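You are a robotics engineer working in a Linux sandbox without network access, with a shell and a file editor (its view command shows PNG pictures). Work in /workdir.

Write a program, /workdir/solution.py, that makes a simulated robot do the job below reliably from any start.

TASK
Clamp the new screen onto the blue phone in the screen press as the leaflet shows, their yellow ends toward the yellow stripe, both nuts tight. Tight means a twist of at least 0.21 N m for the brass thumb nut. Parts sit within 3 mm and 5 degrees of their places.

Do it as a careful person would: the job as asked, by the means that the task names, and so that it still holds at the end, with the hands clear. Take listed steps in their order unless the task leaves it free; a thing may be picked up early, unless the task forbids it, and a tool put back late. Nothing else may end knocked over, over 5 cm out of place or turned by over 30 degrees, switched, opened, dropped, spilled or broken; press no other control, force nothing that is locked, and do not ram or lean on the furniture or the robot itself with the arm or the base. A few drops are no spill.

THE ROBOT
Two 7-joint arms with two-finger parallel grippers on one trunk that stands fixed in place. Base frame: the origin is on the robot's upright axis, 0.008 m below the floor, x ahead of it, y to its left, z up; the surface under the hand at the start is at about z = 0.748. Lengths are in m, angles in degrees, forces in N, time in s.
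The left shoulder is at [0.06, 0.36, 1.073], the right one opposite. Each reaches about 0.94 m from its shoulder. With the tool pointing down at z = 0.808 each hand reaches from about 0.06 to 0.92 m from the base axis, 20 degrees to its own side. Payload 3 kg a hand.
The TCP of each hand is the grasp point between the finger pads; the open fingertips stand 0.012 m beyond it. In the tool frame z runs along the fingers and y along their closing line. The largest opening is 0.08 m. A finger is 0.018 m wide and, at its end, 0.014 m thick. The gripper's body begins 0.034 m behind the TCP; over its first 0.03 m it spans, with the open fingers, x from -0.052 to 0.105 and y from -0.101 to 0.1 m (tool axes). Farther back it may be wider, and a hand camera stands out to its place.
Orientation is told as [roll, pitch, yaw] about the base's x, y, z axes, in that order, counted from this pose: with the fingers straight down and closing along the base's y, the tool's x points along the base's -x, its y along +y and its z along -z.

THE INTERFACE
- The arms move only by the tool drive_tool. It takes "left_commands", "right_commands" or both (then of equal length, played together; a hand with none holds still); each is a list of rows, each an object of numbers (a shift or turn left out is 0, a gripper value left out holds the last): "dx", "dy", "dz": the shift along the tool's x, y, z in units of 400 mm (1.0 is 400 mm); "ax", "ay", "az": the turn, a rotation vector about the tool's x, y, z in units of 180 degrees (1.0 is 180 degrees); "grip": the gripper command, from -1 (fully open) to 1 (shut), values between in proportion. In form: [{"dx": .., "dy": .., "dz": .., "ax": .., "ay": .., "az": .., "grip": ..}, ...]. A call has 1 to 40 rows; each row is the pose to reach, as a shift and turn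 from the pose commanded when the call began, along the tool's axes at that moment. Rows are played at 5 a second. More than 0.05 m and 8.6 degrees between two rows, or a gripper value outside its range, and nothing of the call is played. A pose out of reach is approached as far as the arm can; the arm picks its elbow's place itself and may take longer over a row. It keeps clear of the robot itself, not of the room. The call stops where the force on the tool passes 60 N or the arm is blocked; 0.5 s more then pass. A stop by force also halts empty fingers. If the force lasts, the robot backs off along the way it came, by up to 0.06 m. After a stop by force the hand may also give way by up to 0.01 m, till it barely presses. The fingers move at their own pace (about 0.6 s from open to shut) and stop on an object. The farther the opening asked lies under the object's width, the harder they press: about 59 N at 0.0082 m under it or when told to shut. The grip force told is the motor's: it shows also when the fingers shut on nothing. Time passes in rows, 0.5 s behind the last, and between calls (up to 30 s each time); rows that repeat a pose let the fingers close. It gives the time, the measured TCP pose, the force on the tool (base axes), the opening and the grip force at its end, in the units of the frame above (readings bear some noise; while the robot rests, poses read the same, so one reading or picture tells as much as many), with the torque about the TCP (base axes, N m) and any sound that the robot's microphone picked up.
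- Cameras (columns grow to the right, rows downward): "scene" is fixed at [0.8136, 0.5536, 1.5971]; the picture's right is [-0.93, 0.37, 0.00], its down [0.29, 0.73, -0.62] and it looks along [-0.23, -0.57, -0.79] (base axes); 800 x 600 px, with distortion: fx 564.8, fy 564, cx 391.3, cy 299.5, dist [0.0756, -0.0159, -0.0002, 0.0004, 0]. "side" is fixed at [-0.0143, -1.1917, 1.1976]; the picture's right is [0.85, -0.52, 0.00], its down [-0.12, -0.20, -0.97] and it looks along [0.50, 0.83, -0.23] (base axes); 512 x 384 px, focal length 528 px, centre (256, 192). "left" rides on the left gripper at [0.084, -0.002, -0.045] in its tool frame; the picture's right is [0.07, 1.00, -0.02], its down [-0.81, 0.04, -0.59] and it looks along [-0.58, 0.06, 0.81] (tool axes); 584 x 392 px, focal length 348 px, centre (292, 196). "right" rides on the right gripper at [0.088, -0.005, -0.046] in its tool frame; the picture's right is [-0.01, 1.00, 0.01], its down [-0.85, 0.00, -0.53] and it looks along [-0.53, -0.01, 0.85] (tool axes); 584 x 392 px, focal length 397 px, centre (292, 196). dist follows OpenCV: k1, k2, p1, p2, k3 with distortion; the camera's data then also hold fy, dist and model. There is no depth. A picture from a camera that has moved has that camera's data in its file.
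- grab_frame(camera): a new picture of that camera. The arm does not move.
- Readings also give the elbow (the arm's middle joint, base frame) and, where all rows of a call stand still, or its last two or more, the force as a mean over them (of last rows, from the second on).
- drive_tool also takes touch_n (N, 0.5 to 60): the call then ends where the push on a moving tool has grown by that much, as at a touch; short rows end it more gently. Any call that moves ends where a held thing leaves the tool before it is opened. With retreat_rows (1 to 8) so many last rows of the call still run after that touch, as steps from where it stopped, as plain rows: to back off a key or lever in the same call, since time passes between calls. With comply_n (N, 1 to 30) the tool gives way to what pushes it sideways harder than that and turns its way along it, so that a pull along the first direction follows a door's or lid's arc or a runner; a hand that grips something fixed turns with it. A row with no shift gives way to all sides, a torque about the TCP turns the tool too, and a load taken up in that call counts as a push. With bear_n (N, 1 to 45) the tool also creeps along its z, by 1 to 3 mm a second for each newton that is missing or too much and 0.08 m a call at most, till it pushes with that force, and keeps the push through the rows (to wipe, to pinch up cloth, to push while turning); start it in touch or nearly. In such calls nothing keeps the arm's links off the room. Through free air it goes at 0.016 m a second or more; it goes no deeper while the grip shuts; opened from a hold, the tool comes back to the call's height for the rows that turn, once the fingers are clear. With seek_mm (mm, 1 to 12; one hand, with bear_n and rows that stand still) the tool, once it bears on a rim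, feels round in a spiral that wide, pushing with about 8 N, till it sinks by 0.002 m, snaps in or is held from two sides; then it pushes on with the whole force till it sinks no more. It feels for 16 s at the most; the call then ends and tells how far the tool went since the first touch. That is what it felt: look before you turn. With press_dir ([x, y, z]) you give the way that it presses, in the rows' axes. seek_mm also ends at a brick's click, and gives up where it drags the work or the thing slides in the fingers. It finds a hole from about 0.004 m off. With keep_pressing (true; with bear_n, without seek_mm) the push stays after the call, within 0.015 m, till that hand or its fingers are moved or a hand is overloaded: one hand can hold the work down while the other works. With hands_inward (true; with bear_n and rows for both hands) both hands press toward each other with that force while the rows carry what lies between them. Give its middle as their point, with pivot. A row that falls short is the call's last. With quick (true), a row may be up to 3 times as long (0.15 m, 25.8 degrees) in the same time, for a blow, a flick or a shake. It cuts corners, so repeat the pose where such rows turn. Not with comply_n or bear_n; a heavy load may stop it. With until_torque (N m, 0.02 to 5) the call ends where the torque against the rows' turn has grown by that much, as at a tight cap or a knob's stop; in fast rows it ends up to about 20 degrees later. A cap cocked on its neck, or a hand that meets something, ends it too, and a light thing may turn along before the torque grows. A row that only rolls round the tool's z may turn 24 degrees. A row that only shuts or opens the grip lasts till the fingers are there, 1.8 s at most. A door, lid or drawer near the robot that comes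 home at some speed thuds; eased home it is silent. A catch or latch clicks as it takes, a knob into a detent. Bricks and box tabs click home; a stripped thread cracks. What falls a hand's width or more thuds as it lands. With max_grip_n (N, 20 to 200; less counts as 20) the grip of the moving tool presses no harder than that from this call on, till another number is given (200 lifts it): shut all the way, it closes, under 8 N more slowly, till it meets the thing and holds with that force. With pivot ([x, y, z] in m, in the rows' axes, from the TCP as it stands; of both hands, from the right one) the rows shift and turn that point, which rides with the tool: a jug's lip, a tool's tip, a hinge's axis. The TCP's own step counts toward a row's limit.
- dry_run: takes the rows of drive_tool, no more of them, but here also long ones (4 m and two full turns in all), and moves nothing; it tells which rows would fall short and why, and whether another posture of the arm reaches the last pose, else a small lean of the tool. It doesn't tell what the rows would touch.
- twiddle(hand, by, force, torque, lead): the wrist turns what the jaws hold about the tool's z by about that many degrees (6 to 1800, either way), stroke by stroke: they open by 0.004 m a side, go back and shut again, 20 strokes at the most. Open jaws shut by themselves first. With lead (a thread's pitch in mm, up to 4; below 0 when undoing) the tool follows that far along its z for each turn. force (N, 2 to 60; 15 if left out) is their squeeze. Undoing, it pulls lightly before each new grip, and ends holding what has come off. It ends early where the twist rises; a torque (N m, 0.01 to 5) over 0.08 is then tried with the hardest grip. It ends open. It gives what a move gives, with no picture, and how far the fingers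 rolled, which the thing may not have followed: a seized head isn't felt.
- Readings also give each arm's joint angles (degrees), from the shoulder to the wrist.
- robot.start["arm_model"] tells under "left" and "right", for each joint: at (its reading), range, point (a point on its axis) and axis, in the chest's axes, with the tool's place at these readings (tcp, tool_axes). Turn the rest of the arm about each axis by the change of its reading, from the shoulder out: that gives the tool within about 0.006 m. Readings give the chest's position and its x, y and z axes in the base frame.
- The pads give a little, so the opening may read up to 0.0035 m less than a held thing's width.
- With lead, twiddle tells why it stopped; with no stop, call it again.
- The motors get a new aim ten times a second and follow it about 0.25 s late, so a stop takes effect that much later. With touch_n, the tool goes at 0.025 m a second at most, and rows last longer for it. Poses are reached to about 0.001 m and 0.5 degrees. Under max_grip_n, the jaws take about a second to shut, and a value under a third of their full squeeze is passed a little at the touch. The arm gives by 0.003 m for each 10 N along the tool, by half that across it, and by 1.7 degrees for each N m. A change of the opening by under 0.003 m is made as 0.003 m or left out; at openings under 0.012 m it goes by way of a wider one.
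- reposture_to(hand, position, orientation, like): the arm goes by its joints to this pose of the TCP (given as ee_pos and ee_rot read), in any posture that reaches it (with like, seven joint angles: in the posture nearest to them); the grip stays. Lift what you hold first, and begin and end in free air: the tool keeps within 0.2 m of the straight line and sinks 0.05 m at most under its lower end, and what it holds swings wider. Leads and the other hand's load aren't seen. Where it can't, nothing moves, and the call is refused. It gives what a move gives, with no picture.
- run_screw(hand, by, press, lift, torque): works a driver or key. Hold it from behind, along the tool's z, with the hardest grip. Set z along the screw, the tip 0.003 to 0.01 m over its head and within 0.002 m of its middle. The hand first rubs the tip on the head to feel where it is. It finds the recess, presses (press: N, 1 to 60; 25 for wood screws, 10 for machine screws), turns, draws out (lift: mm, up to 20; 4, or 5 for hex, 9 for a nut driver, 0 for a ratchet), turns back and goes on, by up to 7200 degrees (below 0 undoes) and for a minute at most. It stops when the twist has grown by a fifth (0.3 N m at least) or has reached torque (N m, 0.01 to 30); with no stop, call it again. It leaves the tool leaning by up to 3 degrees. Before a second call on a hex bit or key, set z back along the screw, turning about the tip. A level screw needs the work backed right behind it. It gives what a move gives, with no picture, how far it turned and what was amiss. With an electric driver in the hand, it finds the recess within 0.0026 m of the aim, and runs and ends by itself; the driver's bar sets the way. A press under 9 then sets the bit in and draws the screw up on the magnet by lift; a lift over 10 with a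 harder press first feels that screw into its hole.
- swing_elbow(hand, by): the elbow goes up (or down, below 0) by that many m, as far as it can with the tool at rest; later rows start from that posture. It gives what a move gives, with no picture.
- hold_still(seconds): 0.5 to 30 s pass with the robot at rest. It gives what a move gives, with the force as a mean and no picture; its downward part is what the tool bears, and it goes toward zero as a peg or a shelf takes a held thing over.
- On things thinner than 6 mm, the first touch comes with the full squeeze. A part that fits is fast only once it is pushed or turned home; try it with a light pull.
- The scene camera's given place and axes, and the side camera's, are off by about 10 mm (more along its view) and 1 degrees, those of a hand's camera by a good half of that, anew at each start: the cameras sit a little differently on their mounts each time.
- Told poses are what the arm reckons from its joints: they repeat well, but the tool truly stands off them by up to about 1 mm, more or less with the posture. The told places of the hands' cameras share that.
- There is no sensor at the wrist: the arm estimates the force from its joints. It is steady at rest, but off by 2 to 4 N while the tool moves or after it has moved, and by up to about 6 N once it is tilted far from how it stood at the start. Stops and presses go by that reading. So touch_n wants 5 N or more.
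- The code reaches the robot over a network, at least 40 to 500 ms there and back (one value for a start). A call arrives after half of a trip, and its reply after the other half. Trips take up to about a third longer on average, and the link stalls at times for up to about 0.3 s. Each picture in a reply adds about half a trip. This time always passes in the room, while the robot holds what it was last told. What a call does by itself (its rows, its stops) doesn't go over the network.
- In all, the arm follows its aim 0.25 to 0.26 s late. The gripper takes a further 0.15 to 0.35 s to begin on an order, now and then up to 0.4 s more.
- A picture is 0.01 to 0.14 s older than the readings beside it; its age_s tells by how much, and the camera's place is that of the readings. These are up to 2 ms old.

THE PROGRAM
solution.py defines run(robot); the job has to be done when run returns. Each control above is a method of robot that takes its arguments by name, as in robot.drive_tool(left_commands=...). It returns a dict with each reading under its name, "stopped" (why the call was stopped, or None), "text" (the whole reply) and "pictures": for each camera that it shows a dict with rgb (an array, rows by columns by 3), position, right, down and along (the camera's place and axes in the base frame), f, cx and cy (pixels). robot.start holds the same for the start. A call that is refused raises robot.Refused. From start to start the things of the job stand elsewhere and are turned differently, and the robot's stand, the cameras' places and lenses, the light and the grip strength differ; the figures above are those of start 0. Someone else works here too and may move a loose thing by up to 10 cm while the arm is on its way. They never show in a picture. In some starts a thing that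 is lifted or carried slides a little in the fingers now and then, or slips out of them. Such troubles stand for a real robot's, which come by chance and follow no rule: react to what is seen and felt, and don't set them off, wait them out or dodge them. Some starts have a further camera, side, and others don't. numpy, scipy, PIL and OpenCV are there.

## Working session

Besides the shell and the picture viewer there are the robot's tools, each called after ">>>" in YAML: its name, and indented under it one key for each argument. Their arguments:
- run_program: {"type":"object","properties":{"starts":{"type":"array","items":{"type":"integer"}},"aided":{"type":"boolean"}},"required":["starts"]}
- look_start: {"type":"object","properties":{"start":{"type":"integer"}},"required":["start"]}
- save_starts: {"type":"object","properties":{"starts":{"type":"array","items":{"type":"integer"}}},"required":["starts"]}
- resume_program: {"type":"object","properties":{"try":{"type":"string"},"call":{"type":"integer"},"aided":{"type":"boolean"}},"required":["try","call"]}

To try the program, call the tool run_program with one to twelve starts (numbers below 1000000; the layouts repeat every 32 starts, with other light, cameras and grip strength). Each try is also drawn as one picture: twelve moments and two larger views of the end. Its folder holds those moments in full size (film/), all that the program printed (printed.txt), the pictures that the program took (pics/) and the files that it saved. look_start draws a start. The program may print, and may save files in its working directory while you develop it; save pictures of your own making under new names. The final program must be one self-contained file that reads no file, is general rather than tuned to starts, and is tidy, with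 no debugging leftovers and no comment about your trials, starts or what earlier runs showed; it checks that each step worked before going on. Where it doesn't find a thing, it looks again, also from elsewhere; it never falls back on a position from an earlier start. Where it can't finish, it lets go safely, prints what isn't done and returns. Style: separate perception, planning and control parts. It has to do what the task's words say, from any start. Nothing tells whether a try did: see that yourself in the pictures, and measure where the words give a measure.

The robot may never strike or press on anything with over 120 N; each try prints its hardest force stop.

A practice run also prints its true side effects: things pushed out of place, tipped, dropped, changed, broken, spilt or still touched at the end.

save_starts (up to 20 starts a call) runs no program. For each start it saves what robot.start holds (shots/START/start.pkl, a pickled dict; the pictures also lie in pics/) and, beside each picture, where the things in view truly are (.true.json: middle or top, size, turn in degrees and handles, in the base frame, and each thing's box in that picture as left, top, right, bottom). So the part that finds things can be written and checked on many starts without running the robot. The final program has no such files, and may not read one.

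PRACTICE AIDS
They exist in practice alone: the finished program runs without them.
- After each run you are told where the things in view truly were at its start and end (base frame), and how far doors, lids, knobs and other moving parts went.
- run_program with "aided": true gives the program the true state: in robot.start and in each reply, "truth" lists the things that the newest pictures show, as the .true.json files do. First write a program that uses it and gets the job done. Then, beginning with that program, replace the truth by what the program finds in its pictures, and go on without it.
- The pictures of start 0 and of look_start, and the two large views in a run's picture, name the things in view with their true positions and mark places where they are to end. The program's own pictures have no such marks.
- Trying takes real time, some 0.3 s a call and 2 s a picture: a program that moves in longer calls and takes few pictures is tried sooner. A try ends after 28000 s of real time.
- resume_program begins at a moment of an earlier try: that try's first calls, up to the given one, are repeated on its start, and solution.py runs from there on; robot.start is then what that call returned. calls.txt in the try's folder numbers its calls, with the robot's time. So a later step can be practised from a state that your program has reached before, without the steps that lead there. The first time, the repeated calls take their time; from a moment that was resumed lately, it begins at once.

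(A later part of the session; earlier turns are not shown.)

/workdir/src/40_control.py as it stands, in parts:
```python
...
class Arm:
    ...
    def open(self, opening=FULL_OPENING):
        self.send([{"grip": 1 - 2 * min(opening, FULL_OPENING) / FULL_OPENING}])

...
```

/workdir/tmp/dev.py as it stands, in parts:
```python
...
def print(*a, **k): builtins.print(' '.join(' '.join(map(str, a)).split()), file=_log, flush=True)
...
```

```bash
cd /workdir && cat runs/010_start21/printed.txt | cut -c1-170 | head -70
```

```text
[46 t90] bench [ 705.06 -115.38  749.73] 86.1 s1.0714 z732.6 sup0.92 leaf [ 72.9 -91.5 -17.1   0.    0.    1.2] 0.95 0.72 [array([ 5.1,  0.3, -6.5,  0. , -0.1,  0. ]), ar
   stop:1.00 stop:1.00 stop:1.00 stop:1.00 phone:1.00 screen:1.00 pad:1.00 bar:1.00 nut:1.00 nut:1.00 rest:0.53
[46 t90] move seat left corner stop [80.98 22.82 74.11] w34 cost 0.5 tilt 0 lean 0
  [51 t113] size_up [ 1.1  0.  -1.2 -0.1 -0.1  0.1] 0.94 0.94 true-est [-0.9 -0.3  1.1] yaw 0 tilt 0
  [53 t115] size_up [ 1.1 -0.1 -1.4  0.2 -0.2  0.2] 0.90 0.97 true-est [-0.9 -0.1  1.3] yaw -0 tilt 0
  [55 t121] take -0.8
  [56 t121] in_hand [-1.5  0.   0.7 -0.  -0.4 -0.8] 1.00 true-est [-0.8  0.1  1.3] yaw 0 tilt 0
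  [60 t130] in_hand [-1.5 -0.8  0.3  0.  -1.2 -0.2] 0.95 true-est [0.2 0.1 0.4] yaw 0 tilt 0
  [61 t133] set 0.1 [2.3 0.  0.3]
  [65 t138] check [-0.4  1.6 -2.   4.4  2.8 -0.8] 0.93 true-est [-0.3  0.6 -0.3] yaw -0 tilt 0
[65 t138] move seat right corner stop [71.38  7.57 74.11] w34 cost 1.0 tilt 5 lean 0
  [70 t154] size_up [ 1.   1.2 -2.   0.1 -0.1  0.4] 0.95 0.97 true-est [-0.8 -0.9  1.9] yaw 0 tilt 0
  [72 t156] size_up [ 0.6  0.7 -1.   0.3  0.   0.6] 0.95 0.91 true-est [-0.4 -0.4  0.9] yaw 0 tilt 0
  [74 t162] take -0.8
  [75 t162] in_hand [-3.  -0.6  1.8  0.  -0.1 -0.3] 0.95 true-est [-0.3 -0.5  0.9] yaw 0 tilt 0
  [78 t167] in_hand [-2.4 -0.7  1.6 -0.   0.1 -0.6] 0.89 true-est [-1.5 -0.9  0.1] yaw -0 tilt 0
  [79 t170] set 0.7 [ 1.5 -2.4 -0.5]
  [83 t175] check [ 0.4  0.6 -1.2  0.3 -1.7 -0.1] 0.94 true-est [-0.8  0.1 -0.3] yaw -0 tilt 0
[83 t175] move seat left corner stop [73.62 25.99 74.11] w34 cost 1.1 tilt 10 lean 0
  [87 t186] size_up [ 0.4  0.2 -1.  -0.   0.  -0.4] 0.91 0.91 true-est [ 0.4 -0.1  0.9] yaw 0 tilt 0
  [89 t190] size_up [ 0.3  0.2 -0.7  0.1  0.2 -0.2] 0.90 0.98 true-est [ 0.4 -0.1  0.6] yaw -0 tilt 0
  [91 t196] take -0.5
  [92 t196] in_hand [-1.4  0.2  0.5  0.  -0.   0.6] 0.95 true-est [ 0.5 -0.1  0.6] yaw 0 tilt 0
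  [95 t201] in_hand [-1.8  0.2  1.2  0.   0.1  0.3] 0.86 true-est [-0.7  0.2  0. ] yaw 0 tilt 0
  [96 t205] set 0.2 [2.5 0.9 1.6]
  [100 t209] check [ 1.3  0.1 -2.5  0.5 -2.  -0.3] 0.97 true-est [-0.8 -0.3 -0.3] yaw -0 tilt 0
[100 t209] move seat left corner stop [71.67 17.8  74.11] w34 cost 1.9 tilt 10 lean 0
  [103 t215] size_up [0.5 0.8 0.2 0.1 0.  0.2] 0.94 0.95 true-est [-0.2 -0.8 -0.3] yaw 0 tilt 0
  [105 t217] size_up [ 0.4  0.6 -0.6  0.2  0.   0.1] 0.92 0.95 true-est [-0.1 -0.6  0.5] yaw 0 tilt 0
  [107 t223] take -0.5
  [108 t223] in_hand [-1.6 -0.2  0.5 -0.  -0.8  0.4] 0.95 true-est [-0.1 -0.6  0.5] yaw 0 tilt 0
  [111 t230] in_hand [-2.4  0.2  1.   0.  -1.1  0.2] 0.94 true-est [-0.8 -0.3 -0.5] yaw -0 tilt 0
  [112 t233] set 0.8 [ 2.6 -1.1  0.2]
  [116 t237] check [-1.5 -1.3 -3.  -3.7  4.5  0.1] 0.93 true-est [-0.3 -1.  -0.3] yaw -0 tilt 0
[116 t237] move seat right phone [ 56.3  -38.09  75.49] w62 cost 1.3 tilt 20 lean 0
  [121 t250] size_up [-0.   0.3 -0.1 -0.1 -0.  -0. ] 1.00 1.00 true-est [ 0.  -0.4  0.2] yaw 0 tilt 0
  [123 t253] size_up [ 0.   0.2  0.   0.1  0.1 -0. ] 1.00 1.00 true-est [-0.1 -0.3  0.1] yaw 0 tilt 0
  [125 t259] take -0.5
  [126 t259] in_hand [-0.2  0.2 -0.2  0.  -0.4  0.1] 1.00 true-est [-0.3 -0.4  0.1] yaw 0 tilt 0
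  [129 t264] in_hand [-0.3 -0.5  0.2 -0.  -0.5  0. ] 1.00 true-est [-0.9 -0.6  0.3] yaw 0 tilt 0
  [130 t268] set 0.3 [-1.1 -1.9 -0.9]
  [134 t273] check [-0.1  0.4 -1.  -0.2 -0.  -0.2] 1.00 true-est [-0.1  0.4 -0. ] yaw -0 tilt 0
[134 t273] move seat right screen [ 65.55 -35.24  75.13] w62 cost 1.6 tilt 10 lean 0
  [137 t278] size_up [-0.8  0.3  1.5  0.  -0.   0. ] 0.99 0.99 true-est [-0.7  0.1  0.2] yaw 0 tilt 0
  [139 t280] size_up [-0.7  0.4  1.6  0.1 -0.3 -0. ] 0.98 0.97 true-est [-0.8 -0.   0.1] yaw 0 tilt 0
  [141 t286] take -0.5
  [142 t286] in_hand [0.1 0.  1.1 0.  1.6 0. ] 0.70 true-est [-0.6  0.1  0.1] yaw -0 tilt 0
  [145 t291] in_hand [-0.2 -0.3  1.7 -0.   1.7 -0. ] 0.61 true-est [-1.1 -0.7 -1.2] yaw 0 tilt 0
  [146 t294] set 0.6 [-0.3 -0.8 -1.2]
  [150 t299] check [-0.5 -0.  -0.9 -0.7 -0.  -0.1] 0.90 true-est [-0.1 -0.6  0.1] yaw -0 tilt 0
[150 t299] move seat right press pad [ 28.57 -17.83  73.78] w60 cost 2.4 tilt 30 lean 0
  [154 t309] size_up [ 0.1  0.  -0.4  0.1  0.   0. ] 1.00 1.00 true-est [ 0.3 -0.7 -0.5] yaw 0 tilt 0
  [156 t311] size_up [ 0.2 -0.2 -0.5  0.5  0.   0.1] 1.00 1.00 true-est [ 0.2 -0.4 -0.3] yaw 0 tilt 0
  [158 t317] take -1.7
  [159 t317] in_hand [-0.7  0.1  2.8  0.   0.4 -0.2] 1.00 true-est [-0.1 -0.5 -0.3] yaw 0 tilt 0
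  [162 t323] in_hand [-0.8  0.3  2.6 -0.   0.2 -0.2] 0.80 true-est [-0.4 -0.3 -0.1] yaw -0 tilt 1
  [163 t326] set 0.6 [-1.1 -0.3 -0.1]
  [167 t330] check [ 0.4  0.3 -0.2  3.  -2.7  0.2] 0.78 true-est [-0.1  0.4  0.1] yaw -0 tilt 0
[167 t330] move seat left pressure bar [49.23 14.75 73.79] w51 cost 0.8 tilt 20 lean 0
  [171 t340] size_up [-0.5  0.8 -0.8 -0.  -0.   0. ] 0.97 0.97 true-est [ 1.2 -0.3 -0.2] yaw -0 tilt 0
  [173 t343] size_up [-0.3  0.6 -1.3 -0.  -0.1 -0. ] 0.94 0.92 true-est [ 1.  -0.1  0.4] yaw -0 tilt 0
  [175 t349] take -0.3
  [176 t349] in_hand [ 0.   0.   0.  -0.   0.  -0.2] 1.00 true-est [ 0.4 -0.9  0.4] yaw -0 tilt 0
  [180 t358] in_hand [ 0.   0.4  0.2 -0.   0.1 -0.1] 1.00 true-est [-0.6  0.   1.2] yaw -0 tilt 0
  [181 t363] set 0.4 [-0.2  2.3 -2.7]
  [185 t368] check [-0.4 -0.1 -1.2 -0.1  0.2  0.3] 0.49 true-est [-0.1 -0.6  0.2] yaw -0 tilt 0
[185 t368] move seat right thumb nut [63.02  6.03 74.06] w30 cost 0.0 tilt 0 lean 0
  [189 t381] size_up [ 0.8  0.4 -2.3 -0.   0.1  0. ] 0.90 0.91 true-est [-1.  -0.7  1.7] yaw 11 tilt 0
  [191 t383] size_up [ 0.1  0.2 -0.3  0.1 -0.   0. ] 0.92 0.94 true-est [-0.3 -0.4 -0.3] yaw 11 tilt 0
  [193 t389] take -0.8
```

View /workdir/runs/010_start21/film.png

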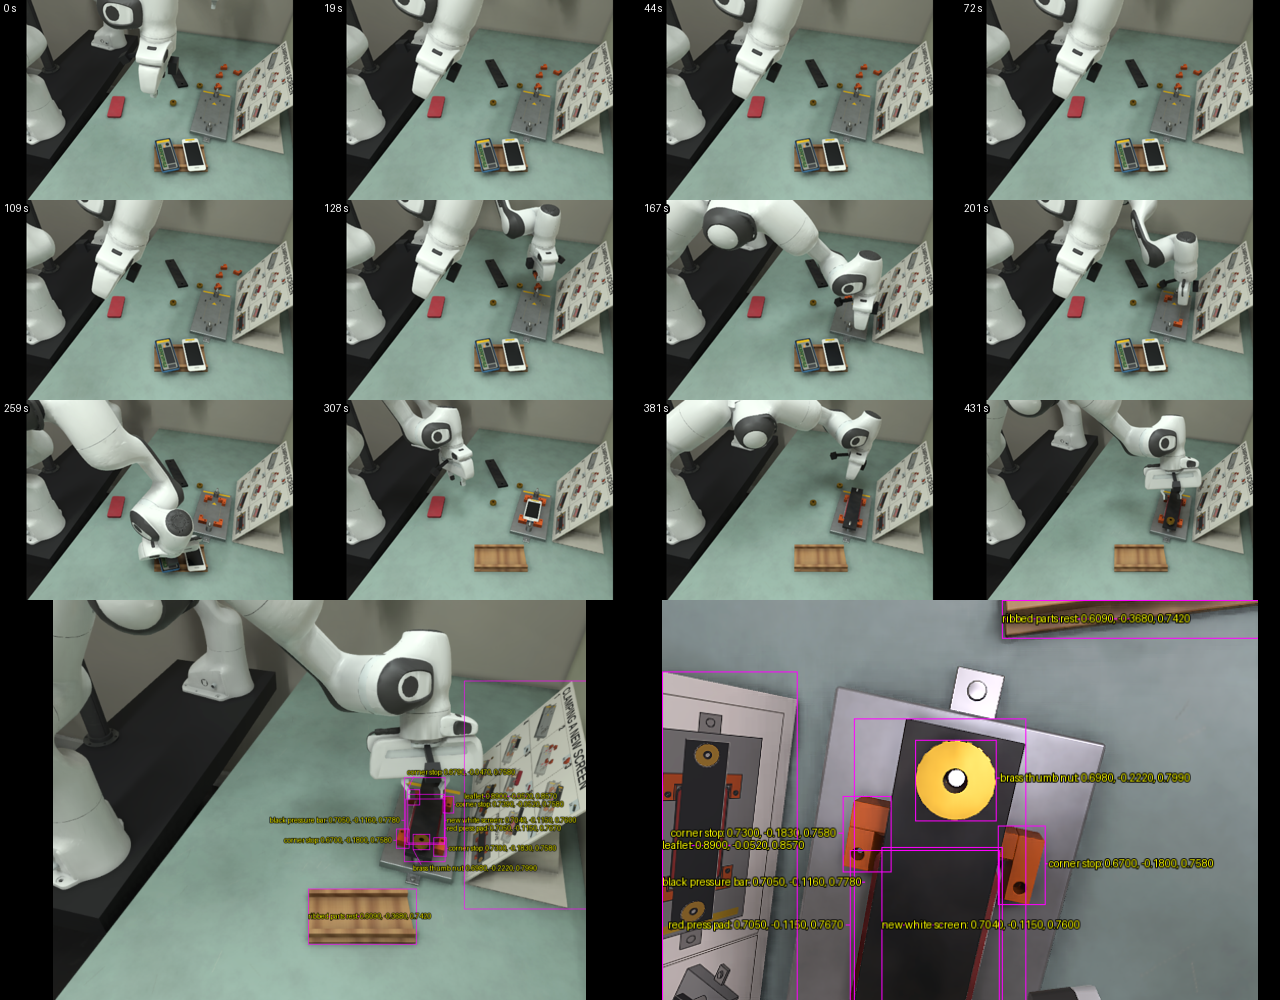

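```bash
cd /workdir && cat runs/013_start21/log.txt | cut -c1-150 | head -40; python3 - <<'E'
import pickle
S=pickle.load(open('/workdir/runs/013_start21/state.pkl','rb'))
for n,name,d in S['log'][40:66]:
    if 'left_moment' in d: print(n,name,d['t'],d['left_moment'],d['left_wrist_force'],d['left_ee_rot'],d['left_opening'],d['left_grip_force'],(d['stopped'] or '')[:20])
E
ls -la --time-style=full-iso runs/010_start21/pics | sed -n '4,6p;$p'
```

```text
[6] stopped: stopped in row 6 (left hand): the torque grew by the amount asked; the commanded pose is now the measured one
R 0.2 True past 0.0 slip 0.8 -0.07 0.0292
[16] stopped: stopped in row 9 (left hand): the torque grew by the amount asked; the commanded pose is now the measured one
R 0.25 True past 4.0 slip -0.3 -0.11 0.0284
[26] stopped: stopped in row 12 (left hand): the torque grew by the amount asked; the commanded pose is now the measured one
R 0.3 True past 5.0 slip 1.2 -0.34 0.0284
[36] stopped: stopped in row 11 (left hand): the torque grew by the amount asked; the commanded pose is now the measured one
R 0.35 True past 4.0 slip 1.9 -0.1 0.0288
[46] stopped: stopped in row 17 (left hand): the torque grew by the amount asked; the commanded pose is now the measured one
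R 0.4 True past 9.0 slip 2.3 0.09 0.0284
[56] stopped: stopped in row 16 (left hand): the torque grew by the amount asked; the commanded pose is now the measured one
R 0.5 True past 3.0 slip 6.7 -0.15 0.0284
[66] stopped: stopped in row 23 (left hand): the torque grew by the amount asked; the commanded pose is now the measured one
R 0.6 True past 13.0 slip 3.3 -0.01 0.0288
[76] stopped: stopped in row 5 (left hand): the torque grew by the amount asked; the commanded pose is now the measured one
R 0.2 True past -1.0 slip 0.2 -0.08 0.0292
[86] stopped: stopped in row 11 (left hand): the torque grew by the amount asked; the commanded pose is now the measured one
R 0.3 True past 6.0 slip -0.7 0.08 0.0288
[96] stopped: stopped in row 20 (left hand): the torque grew by the amount asked; the commanded pose is now the measured one
R 0.4 True past 8.0 slip 6.0 -0.48 0.0284
[106] stopped: stopped in row 20 (left hand): the torque grew by the amount asked; the commanded pose is now the measured one
R 0.5 True past 7.0 slip 7.8 0.07 0.0284
[116] stopped: stopped in row 26 (left hand): the torque grew by the amount asked; the commanded pose is now the measured one
R 0.6 True past 12.0 slip 7.9 0.33 0.0288
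R twiddle 0.25 past 6.0 t: 1039.8
R twiddle 0.3 past 5.0 t: 1067.6
R twiddle 0.4 past 8.0 t: 1094.4
Traceback (most recent call last):
  File "solution.py", line 1762, in run
    try: _run(SPY)
         ~~~~^^^^^
  File "solution.py", line 1790, in _run
    arm.go([home]); arm.shut(200); arm.follow([arm.aim @ turn(z=-50)], in_contact=True); arm.open(.038); arm.go([home])
    ~~~~~~^^^^^^^^
  File "solution.py", line 1515, in go
    raise Setback(f"the {self.side} arm stopped: {stopped}")
<run_path>.Setback: the left arm stopped: the arm fell short
41 drive_tool 889.4 [0.06, 0.14, -0.1] [1.7, 0.3, 1.0] [0.0, 0.2, 71.0] 0.0288 63.6 
42 drive_tool 890.5 [0.01, 0.03, -0.06] [1.6, 0.8, 1.2] [0.0, 0.2, 71.0] 0.0288 62.9 
43 drive_tool 891.6 [0.01, 0.11, -0.08] [3.1, 0.3, 0.3] [0.0, 0.2, 71.0] 0.0288 62.9 
45 drive_tool 894.3 [0.14, 0.0, -0.05] [0.5, -2.4, 3.0] [0.0, 0.3, 27.9] 0.0288 63.1 
46 drive_tool 900.7 [0.42, -0.11, 0.09] [-1.1, -0.9, 2.5] [0.0, 0.2, 12.7] 0.0284 63.1 stopped in row 17 (l
48 drive_tool 903.6 [0.03, 0.16, -0.12] [2.8, -0.4, 0.9] [0.0, 0.2, 63.0] 0.0284 63.5 
49 drive_tool 905.0 [0.14, 0.09, -0.15] [1.1, -0.8, 0.9] [0.0, 0.2, 62.9] 0.0385 0.0 
50 drive_tool 906.3 [0.12, 0.15, 0.05] [2.6, -0.8, 2.2] [0.2, 0.3, 71.4] 0.0385 0.0 
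51 drive_tool 907.8 [0.12, 0.09, 0.11] [1.0, -0.2, 2.9] [0.2, 0.3, 71.4] 0.0292 63.1 
52 drive_tool 909.0 [0.02, 0.02, 0.14] [2.5, -0.1, 2.1] [0.3, 0.3, 71.3] 0.0292 62.7 
53 drive_tool 910.1 [0.09, 0.19, 0.13] [3.3, -0.3, 2.1] [0.3, 0.3, 71.4] 0.0292 62.7 
55 drive_tool 912.6 [0.2, 0.2, -0.12] [1.6, 0.2, 1.0] [0.3, 0.5, 34.3] 0.0292 63.6 
56 drive_tool 917.8 [-0.38, -0.27, -0.15] [0.8, 0.9, 3.5] [-0.1, 0.3, 20.7] 0.0284 63.1 stopped in row 16 (l
58 drive_tool 920.8 [-0.09, -0.16, -0.01] [0.5, 0.1, 0.9] [0.0, 0.1, 70.6] 0.0284 62.6 
59 drive_tool 922.3 [-0.06, -0.09, -0.02] [1.3, -0.2, 0.2] [0.0, 0.2, 70.5] 0.0385 0.1 
60 drive_tool 923.4 [-0.11, -0.07, 0.04] [0.3, -0.3, 0.4] [0.0, 0.2, 71.0] 0.0385 0.1 
61 drive_tool 924.9 [-0.13, -0.06, 0.03] [0.4, -0.2, 0.5] [0.0, 0.2, 71.0] 0.0288 63.4 
62 drive_tool 926.0 [-0.22, -0.16, 0.06] [0.1, 0.1, 0.5] [0.0, 0.1, 71.0] 0.0288 63.0 
63 drive_tool 927.2 [-0.03, -0.13, 0.04] [-0.7, -0.7, 0.8] [0.0, 0.2, 71.0] 0.0288 62.7 
65 drive_tool 929.9 [-0.02, 0.11, 0.01] [0.4, 2.1, 2.2] [0.1, 0.2, 28.0] 0.0284 63.0 
66 drive_tool 938.1 [0.53, -0.08, -0.01] [-0.1, -1.8, 1.6] [0.1, 0.3, 7.7] 0.0288 63.4 stopped in row 23 (l
-rw-r--r-- 1 agent agent    197 1970-01-01 00:00:00.000000000 +0000 000_left.json
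-rw-r--r-- 1 agent agent 250292 1970-01-01 00:00:00.000000000 +0000 000_left.png
-rw-r--r-- 1 agent agent    197 1970-01-01 00:00:00.000000000 +0000 000_right.json
-rw-r--r-- 1 agent agent 281315 1970-01-01 00:00:00.000000000 +0000 255_right.png
```

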